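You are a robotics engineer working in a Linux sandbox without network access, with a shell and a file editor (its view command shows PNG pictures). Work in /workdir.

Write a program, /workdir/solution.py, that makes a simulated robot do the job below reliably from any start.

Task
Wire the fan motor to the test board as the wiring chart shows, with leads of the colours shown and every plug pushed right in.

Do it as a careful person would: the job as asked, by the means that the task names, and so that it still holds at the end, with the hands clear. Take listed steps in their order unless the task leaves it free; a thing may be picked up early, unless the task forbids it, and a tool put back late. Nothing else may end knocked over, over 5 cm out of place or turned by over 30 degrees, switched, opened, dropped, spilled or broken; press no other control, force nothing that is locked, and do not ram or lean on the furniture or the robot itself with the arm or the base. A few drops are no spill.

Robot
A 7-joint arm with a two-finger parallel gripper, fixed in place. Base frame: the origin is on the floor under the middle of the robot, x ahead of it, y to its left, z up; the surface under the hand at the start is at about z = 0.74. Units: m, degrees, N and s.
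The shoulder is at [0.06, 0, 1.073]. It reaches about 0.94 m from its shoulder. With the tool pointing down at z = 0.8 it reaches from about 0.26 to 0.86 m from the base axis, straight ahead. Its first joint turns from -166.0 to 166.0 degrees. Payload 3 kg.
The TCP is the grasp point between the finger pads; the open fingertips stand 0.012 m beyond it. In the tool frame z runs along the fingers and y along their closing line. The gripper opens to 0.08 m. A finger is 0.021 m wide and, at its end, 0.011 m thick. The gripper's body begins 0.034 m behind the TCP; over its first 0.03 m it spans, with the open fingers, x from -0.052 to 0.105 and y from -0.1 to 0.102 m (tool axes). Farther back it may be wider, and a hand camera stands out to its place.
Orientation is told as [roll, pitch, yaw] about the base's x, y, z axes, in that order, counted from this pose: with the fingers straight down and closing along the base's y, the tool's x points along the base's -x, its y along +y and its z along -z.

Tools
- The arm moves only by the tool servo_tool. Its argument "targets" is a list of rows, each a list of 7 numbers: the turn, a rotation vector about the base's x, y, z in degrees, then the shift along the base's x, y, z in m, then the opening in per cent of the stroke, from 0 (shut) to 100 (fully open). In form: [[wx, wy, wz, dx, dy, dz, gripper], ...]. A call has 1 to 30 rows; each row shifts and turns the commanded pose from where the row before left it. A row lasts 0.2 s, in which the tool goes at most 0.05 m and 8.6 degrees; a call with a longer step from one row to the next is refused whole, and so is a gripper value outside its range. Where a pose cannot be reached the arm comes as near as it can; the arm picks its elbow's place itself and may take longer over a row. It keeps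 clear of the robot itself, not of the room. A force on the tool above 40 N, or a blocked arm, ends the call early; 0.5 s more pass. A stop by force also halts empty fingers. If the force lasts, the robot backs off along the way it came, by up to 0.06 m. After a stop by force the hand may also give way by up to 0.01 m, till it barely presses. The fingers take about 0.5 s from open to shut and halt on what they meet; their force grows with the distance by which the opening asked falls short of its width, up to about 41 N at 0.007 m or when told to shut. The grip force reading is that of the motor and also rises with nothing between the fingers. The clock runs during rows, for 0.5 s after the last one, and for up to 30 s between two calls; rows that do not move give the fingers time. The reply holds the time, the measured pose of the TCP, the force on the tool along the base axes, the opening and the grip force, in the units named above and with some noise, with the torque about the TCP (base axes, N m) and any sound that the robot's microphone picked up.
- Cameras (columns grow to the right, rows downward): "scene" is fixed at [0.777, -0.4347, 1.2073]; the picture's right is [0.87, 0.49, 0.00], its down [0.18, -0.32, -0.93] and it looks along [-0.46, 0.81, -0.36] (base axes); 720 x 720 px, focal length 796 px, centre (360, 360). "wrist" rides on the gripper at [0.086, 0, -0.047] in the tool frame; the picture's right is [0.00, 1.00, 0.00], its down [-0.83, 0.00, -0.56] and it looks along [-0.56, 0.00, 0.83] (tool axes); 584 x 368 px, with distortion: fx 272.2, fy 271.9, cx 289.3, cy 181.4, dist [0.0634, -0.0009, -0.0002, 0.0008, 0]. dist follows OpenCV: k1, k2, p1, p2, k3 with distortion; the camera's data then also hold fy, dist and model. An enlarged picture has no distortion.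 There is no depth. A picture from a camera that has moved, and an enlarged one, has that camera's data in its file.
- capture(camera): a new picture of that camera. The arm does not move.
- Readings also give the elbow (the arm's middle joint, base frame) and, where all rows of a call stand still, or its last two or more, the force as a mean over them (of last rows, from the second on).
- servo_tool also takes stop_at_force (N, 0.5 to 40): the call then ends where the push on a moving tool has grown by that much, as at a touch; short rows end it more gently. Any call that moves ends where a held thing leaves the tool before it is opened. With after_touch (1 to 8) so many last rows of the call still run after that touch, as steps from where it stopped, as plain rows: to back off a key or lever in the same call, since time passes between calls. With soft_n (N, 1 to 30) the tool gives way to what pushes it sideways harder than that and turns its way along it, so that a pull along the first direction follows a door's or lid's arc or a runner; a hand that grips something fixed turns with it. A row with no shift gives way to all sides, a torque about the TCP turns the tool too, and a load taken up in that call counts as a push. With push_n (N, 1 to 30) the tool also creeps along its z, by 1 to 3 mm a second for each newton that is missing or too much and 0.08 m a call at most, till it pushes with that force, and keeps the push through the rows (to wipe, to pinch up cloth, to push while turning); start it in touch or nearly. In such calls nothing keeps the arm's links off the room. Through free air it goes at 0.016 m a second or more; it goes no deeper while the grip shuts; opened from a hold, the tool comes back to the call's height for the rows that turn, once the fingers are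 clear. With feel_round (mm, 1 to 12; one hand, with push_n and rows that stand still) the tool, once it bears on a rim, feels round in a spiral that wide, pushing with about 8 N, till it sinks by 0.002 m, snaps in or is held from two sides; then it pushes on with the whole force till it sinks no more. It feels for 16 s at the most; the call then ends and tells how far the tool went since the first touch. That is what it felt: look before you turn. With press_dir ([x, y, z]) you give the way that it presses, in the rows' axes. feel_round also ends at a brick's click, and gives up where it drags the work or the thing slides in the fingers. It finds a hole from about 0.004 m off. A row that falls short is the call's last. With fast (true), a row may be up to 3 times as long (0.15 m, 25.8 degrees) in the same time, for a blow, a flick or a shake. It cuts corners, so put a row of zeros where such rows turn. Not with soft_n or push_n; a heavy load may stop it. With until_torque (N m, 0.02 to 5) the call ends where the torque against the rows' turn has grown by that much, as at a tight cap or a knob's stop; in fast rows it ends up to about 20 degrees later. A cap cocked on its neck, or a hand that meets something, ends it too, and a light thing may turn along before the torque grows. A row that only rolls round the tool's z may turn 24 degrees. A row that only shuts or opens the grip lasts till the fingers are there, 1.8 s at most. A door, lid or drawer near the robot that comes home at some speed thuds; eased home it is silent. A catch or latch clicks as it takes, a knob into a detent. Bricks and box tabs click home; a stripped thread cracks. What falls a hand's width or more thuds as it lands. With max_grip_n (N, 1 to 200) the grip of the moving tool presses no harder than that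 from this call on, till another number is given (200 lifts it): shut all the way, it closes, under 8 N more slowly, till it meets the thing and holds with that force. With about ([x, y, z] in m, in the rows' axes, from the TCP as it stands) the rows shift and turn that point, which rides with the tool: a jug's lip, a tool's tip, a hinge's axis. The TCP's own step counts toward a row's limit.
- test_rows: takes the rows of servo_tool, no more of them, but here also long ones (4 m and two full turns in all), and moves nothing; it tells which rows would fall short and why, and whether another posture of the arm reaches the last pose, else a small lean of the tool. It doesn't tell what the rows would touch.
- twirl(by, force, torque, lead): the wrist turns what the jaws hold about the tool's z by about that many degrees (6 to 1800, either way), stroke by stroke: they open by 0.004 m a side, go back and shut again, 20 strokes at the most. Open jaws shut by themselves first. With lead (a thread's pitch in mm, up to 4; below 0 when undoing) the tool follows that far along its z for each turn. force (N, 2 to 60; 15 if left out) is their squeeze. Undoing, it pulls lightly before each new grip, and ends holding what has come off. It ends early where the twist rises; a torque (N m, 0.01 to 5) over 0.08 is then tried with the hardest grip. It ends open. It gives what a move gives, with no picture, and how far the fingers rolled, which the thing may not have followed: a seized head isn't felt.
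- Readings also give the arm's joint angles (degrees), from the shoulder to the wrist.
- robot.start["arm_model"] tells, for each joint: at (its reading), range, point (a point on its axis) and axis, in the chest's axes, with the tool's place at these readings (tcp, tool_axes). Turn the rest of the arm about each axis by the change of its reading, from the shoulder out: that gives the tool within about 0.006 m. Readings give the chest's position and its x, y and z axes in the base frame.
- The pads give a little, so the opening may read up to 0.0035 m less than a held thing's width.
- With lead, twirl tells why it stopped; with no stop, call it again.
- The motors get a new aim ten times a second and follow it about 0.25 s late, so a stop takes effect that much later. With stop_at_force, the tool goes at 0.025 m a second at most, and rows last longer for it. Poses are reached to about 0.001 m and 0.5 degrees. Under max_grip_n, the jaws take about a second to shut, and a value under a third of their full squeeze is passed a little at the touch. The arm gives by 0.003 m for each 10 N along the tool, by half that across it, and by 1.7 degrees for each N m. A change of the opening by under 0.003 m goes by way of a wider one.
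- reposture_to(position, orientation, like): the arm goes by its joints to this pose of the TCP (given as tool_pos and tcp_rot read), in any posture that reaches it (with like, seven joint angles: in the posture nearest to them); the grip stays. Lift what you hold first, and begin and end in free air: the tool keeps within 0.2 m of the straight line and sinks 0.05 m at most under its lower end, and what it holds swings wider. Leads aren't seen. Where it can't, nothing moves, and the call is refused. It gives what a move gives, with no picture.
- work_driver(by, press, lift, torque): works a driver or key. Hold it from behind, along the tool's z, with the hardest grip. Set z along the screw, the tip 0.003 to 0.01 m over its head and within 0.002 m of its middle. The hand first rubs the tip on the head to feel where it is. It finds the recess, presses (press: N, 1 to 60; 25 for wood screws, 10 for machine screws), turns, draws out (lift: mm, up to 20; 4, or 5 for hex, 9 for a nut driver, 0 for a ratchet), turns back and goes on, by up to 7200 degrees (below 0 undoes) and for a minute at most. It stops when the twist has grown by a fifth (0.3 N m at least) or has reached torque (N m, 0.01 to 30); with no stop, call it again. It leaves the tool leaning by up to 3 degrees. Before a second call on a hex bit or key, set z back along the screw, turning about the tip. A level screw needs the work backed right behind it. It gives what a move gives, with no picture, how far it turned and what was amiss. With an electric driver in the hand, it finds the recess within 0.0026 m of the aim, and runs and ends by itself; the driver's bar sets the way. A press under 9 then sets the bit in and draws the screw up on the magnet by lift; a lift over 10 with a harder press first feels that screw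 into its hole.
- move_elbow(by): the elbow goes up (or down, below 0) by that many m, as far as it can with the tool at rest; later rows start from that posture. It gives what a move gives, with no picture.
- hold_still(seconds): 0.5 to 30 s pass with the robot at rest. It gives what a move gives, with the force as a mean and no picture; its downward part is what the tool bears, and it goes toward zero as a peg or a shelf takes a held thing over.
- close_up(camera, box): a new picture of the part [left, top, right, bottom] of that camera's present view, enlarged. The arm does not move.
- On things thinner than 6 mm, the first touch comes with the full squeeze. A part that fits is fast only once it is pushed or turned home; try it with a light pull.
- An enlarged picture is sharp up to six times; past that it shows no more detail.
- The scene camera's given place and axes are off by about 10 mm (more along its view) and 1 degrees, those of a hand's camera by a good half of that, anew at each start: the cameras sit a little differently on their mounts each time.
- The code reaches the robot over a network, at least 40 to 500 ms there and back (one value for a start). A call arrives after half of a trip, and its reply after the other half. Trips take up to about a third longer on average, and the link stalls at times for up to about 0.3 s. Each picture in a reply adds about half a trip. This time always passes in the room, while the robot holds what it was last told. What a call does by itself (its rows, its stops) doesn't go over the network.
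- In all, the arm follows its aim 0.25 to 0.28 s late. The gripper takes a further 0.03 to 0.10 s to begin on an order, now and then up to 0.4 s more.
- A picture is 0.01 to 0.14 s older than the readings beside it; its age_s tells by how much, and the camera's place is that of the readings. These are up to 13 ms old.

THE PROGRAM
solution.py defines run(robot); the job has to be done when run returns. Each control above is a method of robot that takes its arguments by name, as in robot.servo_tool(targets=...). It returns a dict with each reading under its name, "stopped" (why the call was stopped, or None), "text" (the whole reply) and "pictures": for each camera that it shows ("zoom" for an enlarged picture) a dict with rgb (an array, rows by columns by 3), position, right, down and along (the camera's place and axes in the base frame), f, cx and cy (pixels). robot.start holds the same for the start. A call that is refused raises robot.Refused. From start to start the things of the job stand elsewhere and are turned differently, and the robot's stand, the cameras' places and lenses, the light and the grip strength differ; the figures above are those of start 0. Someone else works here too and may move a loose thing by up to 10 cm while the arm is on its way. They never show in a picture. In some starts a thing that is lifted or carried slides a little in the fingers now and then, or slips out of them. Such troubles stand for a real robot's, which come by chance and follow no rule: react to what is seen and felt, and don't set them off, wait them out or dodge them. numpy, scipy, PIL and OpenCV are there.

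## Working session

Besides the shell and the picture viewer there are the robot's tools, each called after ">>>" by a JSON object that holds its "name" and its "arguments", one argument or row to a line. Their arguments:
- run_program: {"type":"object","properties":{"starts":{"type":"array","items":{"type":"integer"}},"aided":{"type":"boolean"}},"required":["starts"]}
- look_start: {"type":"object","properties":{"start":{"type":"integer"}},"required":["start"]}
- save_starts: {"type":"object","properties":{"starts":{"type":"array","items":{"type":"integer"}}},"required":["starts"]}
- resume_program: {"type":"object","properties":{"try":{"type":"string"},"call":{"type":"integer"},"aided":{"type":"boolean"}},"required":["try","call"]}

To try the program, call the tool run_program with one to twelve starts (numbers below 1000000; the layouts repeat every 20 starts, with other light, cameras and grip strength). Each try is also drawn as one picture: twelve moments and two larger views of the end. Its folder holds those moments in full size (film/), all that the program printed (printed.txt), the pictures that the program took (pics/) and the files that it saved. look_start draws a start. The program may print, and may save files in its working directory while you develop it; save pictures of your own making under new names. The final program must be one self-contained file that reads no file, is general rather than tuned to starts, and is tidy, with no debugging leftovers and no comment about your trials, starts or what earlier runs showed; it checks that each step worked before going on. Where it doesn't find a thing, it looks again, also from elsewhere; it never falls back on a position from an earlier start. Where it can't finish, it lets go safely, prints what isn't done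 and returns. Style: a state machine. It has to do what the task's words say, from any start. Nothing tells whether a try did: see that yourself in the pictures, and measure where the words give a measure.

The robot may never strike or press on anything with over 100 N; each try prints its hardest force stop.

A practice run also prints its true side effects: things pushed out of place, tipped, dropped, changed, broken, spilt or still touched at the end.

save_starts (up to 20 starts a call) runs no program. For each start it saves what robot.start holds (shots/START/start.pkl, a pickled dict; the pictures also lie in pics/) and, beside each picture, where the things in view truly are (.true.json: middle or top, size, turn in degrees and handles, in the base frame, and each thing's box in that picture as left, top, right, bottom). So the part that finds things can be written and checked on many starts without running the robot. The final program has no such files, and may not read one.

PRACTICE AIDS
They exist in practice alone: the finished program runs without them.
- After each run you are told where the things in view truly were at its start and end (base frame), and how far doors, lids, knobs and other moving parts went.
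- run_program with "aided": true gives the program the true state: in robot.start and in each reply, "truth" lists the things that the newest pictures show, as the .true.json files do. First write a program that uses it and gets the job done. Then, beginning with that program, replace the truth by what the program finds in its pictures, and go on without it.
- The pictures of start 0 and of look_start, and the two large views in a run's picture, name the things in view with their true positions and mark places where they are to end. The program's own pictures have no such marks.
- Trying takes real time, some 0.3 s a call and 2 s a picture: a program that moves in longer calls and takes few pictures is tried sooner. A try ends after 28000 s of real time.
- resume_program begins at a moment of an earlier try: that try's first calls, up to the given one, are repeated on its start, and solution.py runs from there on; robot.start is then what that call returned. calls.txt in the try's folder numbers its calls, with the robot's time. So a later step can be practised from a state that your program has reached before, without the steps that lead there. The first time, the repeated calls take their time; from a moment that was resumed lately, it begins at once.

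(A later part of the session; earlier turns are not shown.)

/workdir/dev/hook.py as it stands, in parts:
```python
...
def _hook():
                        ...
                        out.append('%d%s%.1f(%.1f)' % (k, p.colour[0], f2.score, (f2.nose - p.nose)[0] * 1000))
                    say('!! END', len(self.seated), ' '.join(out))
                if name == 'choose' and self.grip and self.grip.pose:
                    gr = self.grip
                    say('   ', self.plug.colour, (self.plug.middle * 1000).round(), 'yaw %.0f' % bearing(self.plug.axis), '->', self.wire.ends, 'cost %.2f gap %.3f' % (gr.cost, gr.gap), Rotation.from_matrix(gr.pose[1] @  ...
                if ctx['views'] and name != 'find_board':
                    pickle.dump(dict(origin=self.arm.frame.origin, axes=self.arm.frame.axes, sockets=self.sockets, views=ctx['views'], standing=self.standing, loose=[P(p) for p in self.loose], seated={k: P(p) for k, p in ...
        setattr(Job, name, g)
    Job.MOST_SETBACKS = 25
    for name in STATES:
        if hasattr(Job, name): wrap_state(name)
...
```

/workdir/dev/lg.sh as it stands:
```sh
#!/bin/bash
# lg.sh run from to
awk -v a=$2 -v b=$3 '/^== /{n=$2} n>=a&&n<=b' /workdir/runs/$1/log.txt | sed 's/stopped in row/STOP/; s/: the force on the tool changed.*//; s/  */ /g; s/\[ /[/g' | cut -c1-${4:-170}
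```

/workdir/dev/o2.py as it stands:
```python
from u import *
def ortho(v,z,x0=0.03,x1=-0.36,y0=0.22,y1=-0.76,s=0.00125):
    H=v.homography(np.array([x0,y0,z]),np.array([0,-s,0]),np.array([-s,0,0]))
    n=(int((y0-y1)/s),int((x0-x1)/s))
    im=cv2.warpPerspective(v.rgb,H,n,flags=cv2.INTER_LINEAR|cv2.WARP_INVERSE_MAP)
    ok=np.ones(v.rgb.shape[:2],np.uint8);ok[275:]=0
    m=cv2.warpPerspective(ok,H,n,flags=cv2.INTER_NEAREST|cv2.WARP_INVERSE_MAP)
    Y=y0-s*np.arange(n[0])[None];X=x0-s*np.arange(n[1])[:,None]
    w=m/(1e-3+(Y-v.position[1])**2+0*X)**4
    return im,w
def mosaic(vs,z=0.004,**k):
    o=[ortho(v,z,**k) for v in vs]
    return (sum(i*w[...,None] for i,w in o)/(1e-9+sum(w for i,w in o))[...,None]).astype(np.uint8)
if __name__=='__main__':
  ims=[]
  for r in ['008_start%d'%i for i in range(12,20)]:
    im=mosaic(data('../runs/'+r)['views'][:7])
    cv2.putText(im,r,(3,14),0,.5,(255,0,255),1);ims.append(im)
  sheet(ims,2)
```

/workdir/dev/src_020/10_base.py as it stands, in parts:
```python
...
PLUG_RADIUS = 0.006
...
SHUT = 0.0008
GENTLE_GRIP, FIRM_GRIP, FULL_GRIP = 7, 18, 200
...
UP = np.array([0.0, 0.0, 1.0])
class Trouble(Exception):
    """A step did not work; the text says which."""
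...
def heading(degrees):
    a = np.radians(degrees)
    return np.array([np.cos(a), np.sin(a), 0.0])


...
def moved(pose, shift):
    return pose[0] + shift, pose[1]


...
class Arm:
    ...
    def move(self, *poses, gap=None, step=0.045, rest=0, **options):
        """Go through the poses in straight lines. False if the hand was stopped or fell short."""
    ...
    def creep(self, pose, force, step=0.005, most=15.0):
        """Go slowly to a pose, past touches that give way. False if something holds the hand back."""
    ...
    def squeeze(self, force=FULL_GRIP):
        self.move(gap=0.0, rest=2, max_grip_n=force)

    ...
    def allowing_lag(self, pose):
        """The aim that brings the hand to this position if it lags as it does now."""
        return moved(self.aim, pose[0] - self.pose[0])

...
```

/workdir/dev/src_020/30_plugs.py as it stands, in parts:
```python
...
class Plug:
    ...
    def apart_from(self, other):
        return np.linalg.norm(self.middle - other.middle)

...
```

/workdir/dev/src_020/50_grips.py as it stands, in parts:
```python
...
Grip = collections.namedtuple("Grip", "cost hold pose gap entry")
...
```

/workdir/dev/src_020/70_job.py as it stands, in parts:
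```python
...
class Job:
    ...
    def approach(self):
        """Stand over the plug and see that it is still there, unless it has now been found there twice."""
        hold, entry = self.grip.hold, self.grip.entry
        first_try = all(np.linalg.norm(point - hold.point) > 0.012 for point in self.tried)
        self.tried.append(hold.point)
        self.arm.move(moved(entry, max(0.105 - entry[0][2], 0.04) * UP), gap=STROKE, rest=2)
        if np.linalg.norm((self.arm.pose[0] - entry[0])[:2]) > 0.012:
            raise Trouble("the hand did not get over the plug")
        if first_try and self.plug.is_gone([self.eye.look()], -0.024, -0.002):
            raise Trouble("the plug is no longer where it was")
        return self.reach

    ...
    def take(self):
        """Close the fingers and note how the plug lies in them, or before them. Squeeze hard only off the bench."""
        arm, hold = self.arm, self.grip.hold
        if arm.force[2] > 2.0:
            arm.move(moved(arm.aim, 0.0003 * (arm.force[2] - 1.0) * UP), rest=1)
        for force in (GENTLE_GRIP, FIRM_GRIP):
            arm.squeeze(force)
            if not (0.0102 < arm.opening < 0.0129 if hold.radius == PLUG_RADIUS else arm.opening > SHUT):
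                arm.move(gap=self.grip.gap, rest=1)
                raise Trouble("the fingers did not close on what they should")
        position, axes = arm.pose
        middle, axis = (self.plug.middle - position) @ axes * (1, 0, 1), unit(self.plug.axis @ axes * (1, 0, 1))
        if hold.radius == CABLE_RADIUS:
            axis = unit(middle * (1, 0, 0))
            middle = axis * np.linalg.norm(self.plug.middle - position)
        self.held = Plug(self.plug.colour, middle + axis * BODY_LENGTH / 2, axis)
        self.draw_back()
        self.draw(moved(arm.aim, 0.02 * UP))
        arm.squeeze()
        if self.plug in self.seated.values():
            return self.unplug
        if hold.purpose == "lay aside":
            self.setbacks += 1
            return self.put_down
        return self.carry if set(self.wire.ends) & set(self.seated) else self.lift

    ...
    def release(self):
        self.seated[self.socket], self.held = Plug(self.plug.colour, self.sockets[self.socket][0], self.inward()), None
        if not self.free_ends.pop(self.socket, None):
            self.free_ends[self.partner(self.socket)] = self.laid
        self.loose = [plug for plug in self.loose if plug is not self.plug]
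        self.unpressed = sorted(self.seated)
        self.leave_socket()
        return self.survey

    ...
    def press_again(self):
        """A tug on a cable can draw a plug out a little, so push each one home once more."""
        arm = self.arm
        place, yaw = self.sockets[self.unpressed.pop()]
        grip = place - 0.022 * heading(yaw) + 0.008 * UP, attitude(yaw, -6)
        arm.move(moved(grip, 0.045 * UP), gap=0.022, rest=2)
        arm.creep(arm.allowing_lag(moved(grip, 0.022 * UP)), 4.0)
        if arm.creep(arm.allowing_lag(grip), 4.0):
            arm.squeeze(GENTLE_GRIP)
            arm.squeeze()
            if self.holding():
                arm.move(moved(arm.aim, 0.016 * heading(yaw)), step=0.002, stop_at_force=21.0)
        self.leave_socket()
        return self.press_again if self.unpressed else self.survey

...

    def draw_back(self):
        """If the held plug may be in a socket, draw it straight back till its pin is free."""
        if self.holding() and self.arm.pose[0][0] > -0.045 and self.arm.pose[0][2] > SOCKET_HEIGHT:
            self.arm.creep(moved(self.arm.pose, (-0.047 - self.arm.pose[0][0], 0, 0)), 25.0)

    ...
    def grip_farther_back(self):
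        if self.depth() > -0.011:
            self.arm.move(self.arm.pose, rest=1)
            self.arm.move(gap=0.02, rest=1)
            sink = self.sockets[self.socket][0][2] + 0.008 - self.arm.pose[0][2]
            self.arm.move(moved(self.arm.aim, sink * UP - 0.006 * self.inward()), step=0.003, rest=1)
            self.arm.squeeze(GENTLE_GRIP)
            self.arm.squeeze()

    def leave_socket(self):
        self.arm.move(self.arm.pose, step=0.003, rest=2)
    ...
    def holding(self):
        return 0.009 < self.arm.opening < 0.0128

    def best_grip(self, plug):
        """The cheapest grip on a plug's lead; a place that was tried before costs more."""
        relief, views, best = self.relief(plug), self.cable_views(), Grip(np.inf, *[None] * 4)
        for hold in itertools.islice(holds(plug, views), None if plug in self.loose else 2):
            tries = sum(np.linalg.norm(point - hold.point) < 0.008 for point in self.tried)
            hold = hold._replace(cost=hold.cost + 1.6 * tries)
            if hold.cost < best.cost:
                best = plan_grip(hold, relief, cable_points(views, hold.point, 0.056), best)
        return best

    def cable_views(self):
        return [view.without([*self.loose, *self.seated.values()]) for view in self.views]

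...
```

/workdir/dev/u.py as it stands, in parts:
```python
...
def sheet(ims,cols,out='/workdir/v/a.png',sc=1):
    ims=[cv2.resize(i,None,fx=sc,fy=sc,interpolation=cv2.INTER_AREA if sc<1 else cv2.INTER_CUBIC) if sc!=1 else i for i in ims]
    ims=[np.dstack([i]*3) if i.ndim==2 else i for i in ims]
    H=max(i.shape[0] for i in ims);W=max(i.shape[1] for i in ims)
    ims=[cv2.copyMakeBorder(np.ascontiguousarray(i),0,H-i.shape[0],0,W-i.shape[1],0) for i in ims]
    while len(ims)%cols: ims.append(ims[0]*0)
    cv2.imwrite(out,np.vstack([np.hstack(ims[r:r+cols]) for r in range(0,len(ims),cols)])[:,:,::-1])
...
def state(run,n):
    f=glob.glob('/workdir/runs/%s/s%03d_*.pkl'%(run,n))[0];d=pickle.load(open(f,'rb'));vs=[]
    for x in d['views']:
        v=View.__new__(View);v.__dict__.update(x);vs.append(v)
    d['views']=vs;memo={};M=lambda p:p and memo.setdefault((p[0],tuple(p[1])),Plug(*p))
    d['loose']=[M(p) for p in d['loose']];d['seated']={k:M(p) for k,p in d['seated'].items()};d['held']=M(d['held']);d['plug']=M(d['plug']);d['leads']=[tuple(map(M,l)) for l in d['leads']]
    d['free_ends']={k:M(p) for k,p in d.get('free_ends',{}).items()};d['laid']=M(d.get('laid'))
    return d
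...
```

```bash
cd /workdir && dev/r <<'E'
from o2 import *
ims=[]
for n in (263,267,275,283):
    d=state('020_start166',n)
    im=mosaic(d['views'][:7],z=0.006,y0=-0.15,y1=-0.50,x1=-0.34,s=0.0006)
    ims.append(im)
sheet(ims,2)
E
```

```text
(no output)
```

View /workdir/v/a.png

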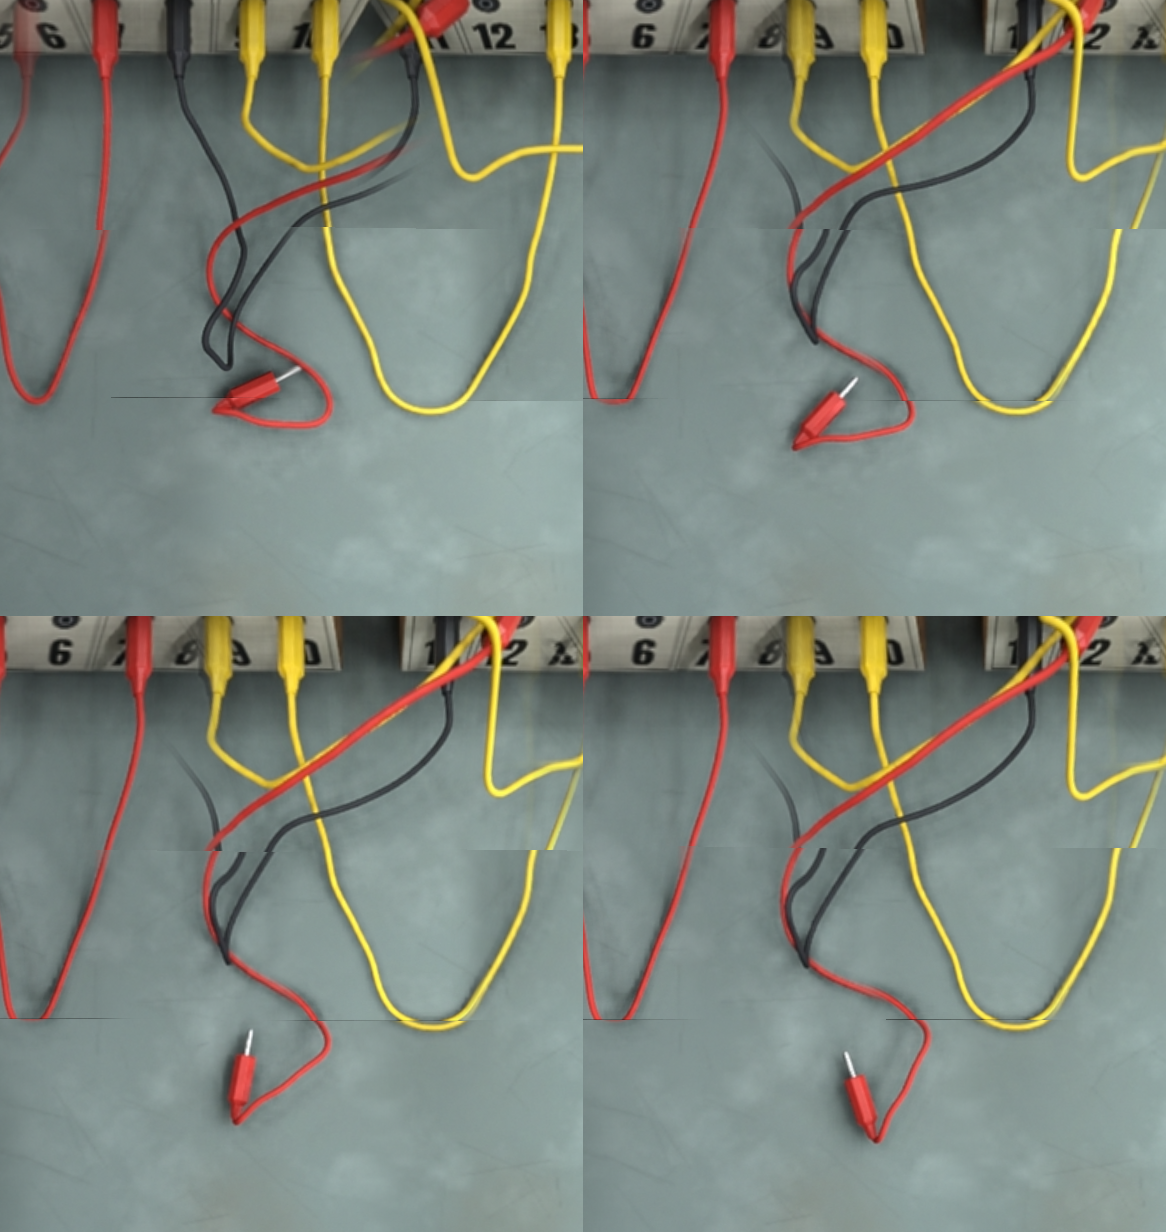

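```bash
cd /workdir && dev/lg.sh 020_start158 8 14 170; dev/lg.sh 020_start158 37 39 170;  dev/lg.sh 020_start156 102 102 170; dev/lg.sh 020_start156 125 125 170; dev/lg.sh 020_start156 129 129 170
```

```text
== 8 take t=69 real=52
 t70 p [-83.5 -276.2 14. ] aim-p [-0.1 -1. -1.2] [0. -6.2 -25. ] F [-0. 0.1 -0. ] op 0.0111 10.2 
 t71 p [-83.5 -276.2 14. ] aim-p [-0.1 -1. -1.2] [0. -6.2 -25. ] F [0.1 -0.2 0.1] op 0.0113 14.9 
 t73 p [-83.5 -275.8 33.5] aim-p [-0.1 -1.4 -0.7] [-0. -6. -25.] F [-0.7 -0.3 0.1] op 0.0112 18.2 
 t74 p [-83.5 -276. 33.4] aim-p [-0.1 -1.2 -0.6] [-0. -6. -25.] F [-0.2 -0. -0.2] op 0.0107 30.6 
== 9 lift t=74 real=57
 t78 p [-100.2 -275.6 121.4] aim-p [0.2 -1.7 -1.4] [0. 28.1 -25. ] F [-0.5 -0.4 -1.1] op 0.0106 30.3 
 t87 p [-99.2 -275.7 321.3] aim-p [-0.8 -1.5 -1.3] [-0.1 28. -12.4] F [-0.1 -0. -0.8] op 0.0106 31.4 
 t96 p [-169.1 -276.7 531. ] aim-p [-0.9 -0.5 -1. ] [-0.1 -11.7 0. ] F [-0.8 -0.7 -0.8] op 0.0106 31.1 
== 10 lay t=96 real=92
 t98 p [-189.9 -284.8 551.5] aim-p [-0.1 -0.8 -1.5] [-0.1 9.9 0. ] F [0.6 0.4 0.1] op 0.0106 30.3 
 t102 p [-189.9 -384.7 551.1] aim-p [-0.1 -0.9 -1.1] [-0.1 9.9 0. ] F [0.2 0.5 -0.6] op 0.0106 31.7 
 t105 p [-80.3 -279.5 540.7] aim-p [-0.7 -1.4 -0.7] [-0.1 -5.8 0. ] F [0.1 -0.3 0.5] op 0.0106 30.6 
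 t111 p [-84.6 -381.9 150. ] aim-p [-0.8 -1.3 -1.9] [-0.1 -6.1 0. ] F [0.1 -0.1 -0.4] op 0.0106 31.3 
 t115 p [-45.8 -411.9 82.1] aim-p [-1.5 -0.3 -1.3] [-0.1 -6. 0. ] F [-0. 0.3 0.9] op 0.0106 31.1 
!! # land 11 [-116. -280. 6.] 7
== 11 insert t=115 real=115
 t117 p [-47.1 -411.7 53.9] aim-p [-1.2 -0.6 -1.1] [-0.1 -6. 0. ] F [0.8 0.7 -0.7] op 0.0106 31.5 
 t118 p [-42.3 -410.8 54.6] aim-p [-1. -1.4 -1.8] [-0.1 -6. 0.1] F [0. -0.6 -0.2] op 0.0106 31.3 
 t118 p [-37.9 -413.4 52.9] aim-p [-1.4 -0.2 -2. ] [-0.1 -6. 0. ] F [-0.1 0.4 0.1] op 0.0106 31.1 
 t120 p [-20.3 -411.6 52.8] aim-p [0. -1. -1.9] [-0.1 -6. 0.1] F [-0.8 0.5 0.8] op 0.0106 31.2 STOP 5
!! depth -0.004058133082029969 
== 12 push_home t=120 real=124
 t121 p [-21.1 -410.6 54.6] aim-p [0.8 -1.1 -1.8] [-0.1 -6. 0. ] F [0.1 0.2 0.4] op 0.0106 30.9 
 t123 p [-18.6 -411.2 54.2] aim-p [-0. -0.5 -1.4] [-0.1 -5.7 -0.1] F [-2.1 0.8 1. ] op 0.0109 31.2 STOP 7
 t124 p [-18.7 -410. 56. ] aim-p [0.1 -1.1 -1.8] [-0.1 -5.7 -0.1] F [0.8 0.3 0.2] op 0.0109 31.0 
!! # F
 t143 p [-18.6 -407.9 62.2] aim-p [0.1 0.2 -0.2] [2.3 -5.4 -0.4] F [-7.1 1.8 -1.3] op 0.0109 31.1 
 t145 p [-11.6 -408.4 61.2] aim-p [0. 0.7 0.8] [2.5 -4.6 -0.5] F [-2.2 0.5 -0.2] op 0.0109 31.0 STOP 9
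 t146 p [-11.4 -408.4 60.4] aim-p [-0.1 -0. 0.8] [2.7 -4.1 -0.5] F [-4. 0.7 0.8] op 0.0109 30.7 
 t147 p [-11.4 -409.5 60.4] aim-p [-0.2 1.1 0.8] [2.7 -4.1 -0.5] F [-3.4 -0.3 0.8] op 0.02 0.0 
 t149 p [-16.9 -408.4 52.2] aim-p [-0.6 0. 1.4] [2.7 -4.1 -0.5] F [-1.1 -0.6 0.3] op 0.0201 0.0 
 t151 p [-17. -408.5 52.4] aim-p [-0.6 0.1 1.2] [2.7 -4.1 -0.5] F [0.1 0.2 0. ] op 0.0114 11.6 
 t152 p [-17. -408.6 52.4] aim-p [-0.6 0.2 1.2] [2.7 -4.1 -0.5] F [-0.5 0.1 -0.2] op 0.0112 30.8 
 t153 p [-16.7 -408.3 51.3] aim-p [-0.3 -0.3 1.1] [2.9 -3.6 -0.5] F [-0.4 0.1 0.7] op 0.0112 30.8 
 t155 p [-16.3 -409.2 51.2] aim-p [0. 0.6 1.2] [3. -3.5 -0.5] F [-0.1 0.4 1.1] op 0.0112 30.9 STOP 5
!! depth -0.00039226216802407826 
!! Setback: the plug did not go home in socket 11.
== 13 put_down t=155 real=164
 t157 p [-46.1 -410.1 50. ] aim-p [-0.9 0.9 1.2] [3.2 -3.2 -0.5] F [1.1 1.4 1.5] op 0.0112 31.6 
 t159 p [-46.8 -409.9 73.2] aim-p [-0.2 0.7 0.9] [3.2 -2.8 -0.5] F [-0.8 0.2 -0.3] op 0.0112 31.2 
 t166 p [-162.2 -291.1 71.5] aim-p [-0.3 1.1 1.4] [0.2 -5.4 -0.4] F [-0.1 -0.2 0.3] op 0.0112 30.5 
 t168 p [-162.9 -290.8 47.7] aim-p [-0.6 0.7 0. ] [0.1 -5.9 -0.4] F [1.4 0. 2.9] op 0.0112 30.9 STOP 2
 t169 p [-162.6 -291.5 46.4] aim-p [-1. 1.4 -1.3] [0.1 -6. -0.4] F [1.4 0.6 3.9] op 0.0112 30.8 
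 t170 p [-162.3 -290.7 44.1] aim-p [-1.3 0.6 -0. ] [0.1 -6. -0.4] F [2.1 0.8 4.4] op 0.0112 31.0 STOP 4
 t172 p [-162. -290.9 43. ] aim-p [-1.6 0.8 -0. ] [0.1 -6.2 -0.4] F [2.1 0. 4.5] op 0.0112 31.0 STOP 3
 t174 p [-162. -291. 43.7] aim-p [-1.6 0.9 -0.7] [0.2 -6.3 -0.4] F [0.2 -0.1 0.5] op 0.0238 0.0 
 t175 p [-162.2 -291.9 41.8] aim-p [0.1 0.8 1.9] [0.3 -5.8 -0.4] F [-0.2 -0.4 0.1] op 0.0238 0.0 
 t176 p [-161.7 -292.1 58.2] aim-p [-0.4 1.1 1.8] [0.3 -5.9 -0.4] F [-0.5 -0.1 0.9] op 0.0238 0.1 
 t178 p [-161.6 -293.1 56.1] aim-p [-0.1 1.1 2.1] [0.5 -5.4 -0.4] F [-0.2 -0.2 0.6] op 0.0238 0.1 
 t180 p [-161.7 -293.2 107.9] aim-p [-0. 1.1 2.1] [0.5 -5.4 -0.4] F [0.2 0.1 0.5] op 0.0238 0.1 
== 14 survey t=180 real=195
 b0.80(-105,-262,6;37) b0.77(-185,-296,6;-153) r0.86(-122,-198,6;47) r0.86(-95,-217,6;23) r0.84(-94,-331,6;8) r0.84(-88,-371,6;8) r0.82(-66,-512,6;0) r0.82(-78,-551,6;-21
== 37 take t=365 real=341
 t367 p [-99.7 -219.4 14.2] aim-p [-1. 1.6 0.1] [0.1 -5.6 22.9] F [-0.1 0.1 -0.1] op 0.0112 10.8 
 t368 p [-99.7 -219.4 14.2] aim-p [-1. 1.6 0.1] [0.1 -5.6 22.9] F [-0. 0. 0.1] op 0.0112 14.9 
 t369 p [-99.8 -219. 34.6] aim-p [-0.8 1.2 -0.3] [0. -5.7 22.9] F [0.1 0. -0.5] op 0.0001 3.6 
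 t370 p [-99.5 -219. 34.7] aim-p [0. 0. 0.] [0. -5.7 22.9] F [0. 0.3 0.4] op 0.0001 3.7 STOP 1: the held thing left the tool; the commanded pose is 
== 38 lift t=370 real=344
!! Setback: the plug slipped from the fingers.
 t371 p [-99.5 -219. 34.7] aim-p [0. 0. 0.] [0. -5.7 22.9] F [-0. 0.1 -0. ] op 0.0001 3.7 
 t373 p [-99.6 -219.3 59.5] aim-p [0.1 0.4 0.5] [0. -5.7 22.9] F [-0.4 -1.1 0.8] op 0.0001 3.8 
 t374 p [-99.5 -219.2 59.5] aim-p [-0.1 -0.1 0. ] [0. -5.7 22.9] F [0.5 -0.4 0.9] op 0.0001 3.2 
 t377 p [-99.4 -219.1 109.9] aim-p [-0.2 -0.2 0.1] [0. -5.7 22.9] F [-0.7 -1. 0.9] op 0.0001 3.7 
== 39 survey t=377 real=346
 b0.73(-185,-297,6;-158) b0.73(-105,-262,6;37) r0.86(-122,-196,6;47) r0.86(-90,13,6;-8) r0.85(-94,-331,6;9) r0.84(-96,-26,6;-8) r0.83(-88,-371,6;8) r0.81(-67,-512,6;0) r0
== 102 reach t=865 real=734
 t866 p [-99.2 -364. 80.9] aim-p [-1. -2.4 -2.9] [-0.2 -5.9 4.8] F [0.3 0. -0.5] op 0.0001 33.5 
 t870 p [-100.9 -366.6 25.3] aim-p [-0.2 -2.1 0.1] [-0.2 -5.8 4.8] F [0.2 0.2 1.2] op 0.0001 33.1 STOP 11
 t870 p [-100.9 -366.6 25.2] aim-p [-0.3 -2.1 -0.1] [-0.2 -5.8 4.8] F [0.2 -0.6 1.8] op 0.0001 33.3 
 t872 p [-101. -366.7 24.2] aim-p [-0.2 -2. 0.9] [-0.2 -5.8 4.8] F [0. -0.1 0.4] op 0.0238 0.1 
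 t873 p [-102.9 -366.1 24.2] aim-p [0.2 -2.6 0.9] [-0.2 -5.8 4.8] F [-0.6 0.4 0.1] op 0.0238 0.2 
 t874 p [-101.3 -366.7 18.8] aim-p [-0.6 -2.3 -0.7] [-0.2 -5.8 4.8] F [0.2 0.6 0.4] op 0.0238 0.0 
!! Setback: the fingers did not get down round the lead.
 t875 p [-100.6 -364.5 18.7] aim-p [-0.6 -2.2 0.1] [-0.2 -5.8 4.8] F [-0.4 -0. -0.3] op 0.0238 0.1 
 t878 p [-100.9 -363.2 60. ] aim-p [-0.4 -3.5 -0. ] [-0.2 -5.9 4.8] F [-0.1 -0. -0.8] op 0.0238 0.1 
 t879 p [-100.4 -359.6 60.7] aim-p [-0.5 -3.6 -0.7] [-0.2 -5.8 4.8] F [-0.7 -0.4 -0.4] op 0.0238 0.1 
 t882 p [-100.4 -361.3 109.3] aim-p [-0.5 -1.9 0.7] [-0.2 -5.8 4.8] F [-0.4 -0.2 -0.1] op 0.0238 0.0 
== 125 reach t=1059 real=954
 t1060 p [-112.6 -321.2 78.5] aim-p [1.9 0.5 -0.5] [-0.1 -6.1 5.2] F [0. -0.5 -0.6] op 0.0 33.4 
 t1063 p [-109.3 -318.7 27.8] aim-p [0.4 -1.5 -0.3] [-0.1 -6.1 5.2] F [-0.1 0.2 0.8] op 0.0 33.1 
 t1064 p [-106.9 -327. 27.1] aim-p [0.1 -0.9 0.6] [-0.1 -6.1 5.3] F [0.4 -0.6 0.1] op 0.0 33.0 
 t1065 p [-107.1 -327. 27. ] aim-p [0.3 -0.9 0.7] [-0.1 -6.1 5.3] F [-0. 0. 0.1] op 0.0169 0.1 
 t1067 p [-104.8 -325.7 18.8] aim-p [-1. -1.6 -0.2] [-0.1 -6.1 5.3] F [-0.2 0.2 1.9] op 0.0171 0.1 STOP 5
 t1068 p [-104.8 -325.7 18.8] aim-p [-1. -1.5 -0.9] [-0.1 -6.1 5.3] F [-0.3 -0.3 0.1] op 0.0171 0.2 
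!! Setback: the fingers did not get down round the lead.
 t1069 p [-104. -324.1 19.8] aim-p [-0.8 -1.6 -1. ] [-0.1 -6.1 5.2] F [-0.8 -0.2 0.1] op 0.0171 0.6 
 t1072 p [-105.6 -323.6 61.3] aim-p [0.8 -2.1 -1.3] [-0.1 -6.1 5.2] F [-0.4 0.5 0.3] op 0.0172 0.1 
 t1073 p [-105.5 -321.4 62.5] aim-p [-0.1 -2.3 -1.2] [-0.1 -6.1 5.3] F [-1.5 -0.9 0.2] op 0.0172 0.0 
 t1076 p [-105.3 -321.4 112. ] aim-p [-0.3 -2.3 -2. ] [-0.1 -6.1 5.2] F [1. 0.8 -0.4] op 0.0172 0.1 
== 129 reach t=1099 real=992
 t1101 p [-102.6 -365.2 80.6] aim-p [2.4 -1. -2.6] [-0.1 -6.1 5. ] F [0.5 0.2 -0.1] op 0.0004 23.7 
 t1104 p [-97.2 -365.4 26.9] aim-p [-0.5 -1.8 -1.5] [-0.1 -6.1 5. ] F [0.6 0.3 0.4] op 0.0004 23.3 
 t1105 p [-102.3 -367.1 27.7] aim-p [-1.5 -1.2 -1.2] [-0.1 -6.1 5. ] F [-0.1 -0. -0.4] op 0.0004 23.5 
 t1106 p [-102.3 -367.1 27.7] aim-p [-1.5 -1.2 -1.2] [-0.1 -6.1 5. ] F [-0.2 -0.1 0.2] op 0.0198 0.0 
 t1108 p [-102.5 -366.1 19.7] aim-p [-1.1 -1.7 -0.1] [-0. -6.1 5. ] F [-1.1 -0.5 2.7] op 0.0198 0.0 STOP 5
 t1109 p [-102.4 -366.1 19.5] aim-p [-1.2 -1.7 -0.1] [-0. -6.1 5. ] F [-0.8 -0.1 3.3] op 0.0198 0.1 STOP 2
!! Setback: the fingers did not get down round the lead.
 t1110 p [-101.8 -364.3 19.6] aim-p [-0.6 -1.8 -0.1] [-0.1 -6.1 5. ] F [-1.1 -0.5 2. ] op 0.0198 0.0 
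 t1113 p [-101.1 -364.9 59.1] aim-p [-1.3 -1.3 0.9] [-0.1 -6.1 5. ] F [-0.1 -0.9 0.6] op 0.0197 0.0 
 t1114 p [-100.5 -363.1 58. ] aim-p [-0.6 -1.8 1.1] [-0.1 -6.1 5. ] F [-0. 0.4 -0.3] op 0.0197 0.1 
 t1117 p [-100. -362.3 108.1] aim-p [-1.1 -2.5 1.9] [-0.1 -6.1 5. ] F [-0.7 0.7 -1. ] op 0.0197 0.1 
```

```bash
cd /workdir && python3 - <<'E'
p='src/70_job.py';s=open(p).read()
def rep(a,b):
    global s
    assert s.count(a)==1,(s.count(a),a)
    s=s.replace(a,b)
rep('''        hold, entry = self.grip.hold, self.grip.entry
        first_try = all(np.linalg.norm(point - hold.point) > 0.012 for point in self.tried)
        self.tried.append(hold.point)
''','''        entry, first_try = self.grip.entry, all(self.plug.apart_from(plug) > 0.012 for plug, _ in self.tried)
        self.tried.append((self.plug, self.grip.hold.point - self.plug.middle))
''')
rep('''        for force in (GENTLE_GRIP, FIRM_GRIP):
            arm.squeeze(force)
            if not (0.0102 < arm.opening < 0.0129 if hold.radius == PLUG_RADIUS else arm.opening > SHUT):
                arm.move(gap=self.grip.gap, rest=1)
                raise Trouble("the fingers did not close on what they should")
''','''        if not self.close_on(hold.radius):
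            arm.move(gap=self.grip.gap, rest=1)
            raise Trouble("the fingers did not close on what they should")
''')
rep('''        """A tug on a cable can draw a plug out a little, so push each one home once more."""
''','''        """A tug on a cable can draw a plug out a little, so push each one home once more, unless a cable lies on it."""
''')
rep('''        arm.creep(arm.allowing_lag(moved(grip, 0.022 * UP)), 4.0)
        if arm.creep(arm.allowing_lag(grip), 4.0):
            arm.squeeze(GENTLE_GRIP)
            arm.squeeze()
            if self.holding():
                arm.move(moved(arm.aim, 0.016 * heading(yaw)), step=0.002, stop_at_force=21.0)
''','''        way = [moved(grip, 0.022 * UP), grip]
        if all(arm.move(arm.allowing_lag(pose), step=0.005, stop_at_force=3.5) for pose in way) and self.close_on():
            arm.squeeze()
            arm.move(moved(arm.aim, 0.016 * heading(yaw)), step=0.002, stop_at_force=21.0)
''')
rep('''            self.arm.squeeze(GENTLE_GRIP)
            self.arm.squeeze()

''','''            if self.close_on():
                self.arm.squeeze()

''')
rep('''    def draw_back(self):
''','''    def close_on(self, radius=PLUG_RADIUS):
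        """Squeeze by stages, so that a cable beside a plug is noticed before it wedges. False if the width is wrong."""
        for force in (GENTLE_GRIP, FIRM_GRIP):
            self.arm.squeeze(force)
            if not (0.0102 < self.arm.opening < 0.0129 if radius == PLUG_RADIUS else self.arm.opening > SHUT):
                return False
        return True

    def draw_back(self):
''')
rep('''        """The cheapest grip on a plug's lead; a place that was tried before costs more."""
        relief, views, best = self.relief(plug), self.cable_views(), Grip(np.inf, *[None] * 4)
''','''        """The cheapest grip on a plug's lead; one that was tried before costs more, even if that shifted the plug."""
        relief, views, best = self.relief(plug), self.cable_views(), Grip(np.inf, *[None] * 4)
        tried = [plug.middle + at for old, at in self.tried if old.colour == plug.colour and old.apart_from(plug) < 0.03]
''')
rep('''for point in self.tried)
            hold = hold''','''for point in tried)
            hold = hold''')
rep('''        self.unpressed = sorted(self.seated)
''','''        self.tried, self.unpressed = self.tried[:-1], sorted(self.seated)
''')
open(p,'w').write(s)
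E
awk 'length>120{print FILENAME": "FNR": "length}' src/*.py; grep -n "tried" src/*.py
```

```text
src/70_job.py: 387: 121
src/70_job.py:13:        self.seated, self.free_ends, self.loose, self.tried, self.unpressed = {}, {}, [], [], []
src/70_job.py:94:        entry, first_try = self.grip.entry, all(self.plug.apart_from(plug) > 0.012 for plug, _ in self.tried)
src/70_job.py:95:        self.tried.append((self.plug, self.grip.hold.point - self.plug.middle))
src/70_job.py:238:        self.tried, self.unpressed = self.tried[:-1], sorted(self.seated)
src/70_job.py:385:        """The cheapest grip on a plug's lead; one that was tried before costs more, even if that shifted the plug."""
src/70_job.py:387:        tried = [plug.middle + at for old, at in self.tried if old.colour == plug.colour and old.apart_from(plug) < 0.03]
src/70_job.py:389:            tries = sum(np.linalg.norm(point - hold.point) < 0.008 for point in tried)
```

```bash
cd /workdir && python3 - <<'E'
p='src/70_job.py';s=open(p).read()
a='''        tried = [plug.middle + at for old, at in self.tried if old.colour == plug.colour and old.apart_from(plug) < 0.03]
'''
b='''        tried = [at for old, at in self.tried if old.colour == plug.colour and old.apart_from(plug) < 0.03]
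'''
assert a in s; s=s.replace(a,b)
a='np.linalg.norm(point - hold.point) < 0.008 for point in tried)'
assert a in s; s=s.replace(a,'np.linalg.norm(plug.middle + at - hold.point) < 0.008 for at in tried)')
open(p,'w').write(s)
E
awk 'length>120{print FILENAME": "FNR": "length}' src/*.py; sed -i 's/Job.MOST_SETBACKS = 25/Job.MOST_SETBACKS = 30/' dev/hook.py; cat src/*.py dev/hook.py > solution.py; python3 -c "import solution"
```

```text
(no output)
```

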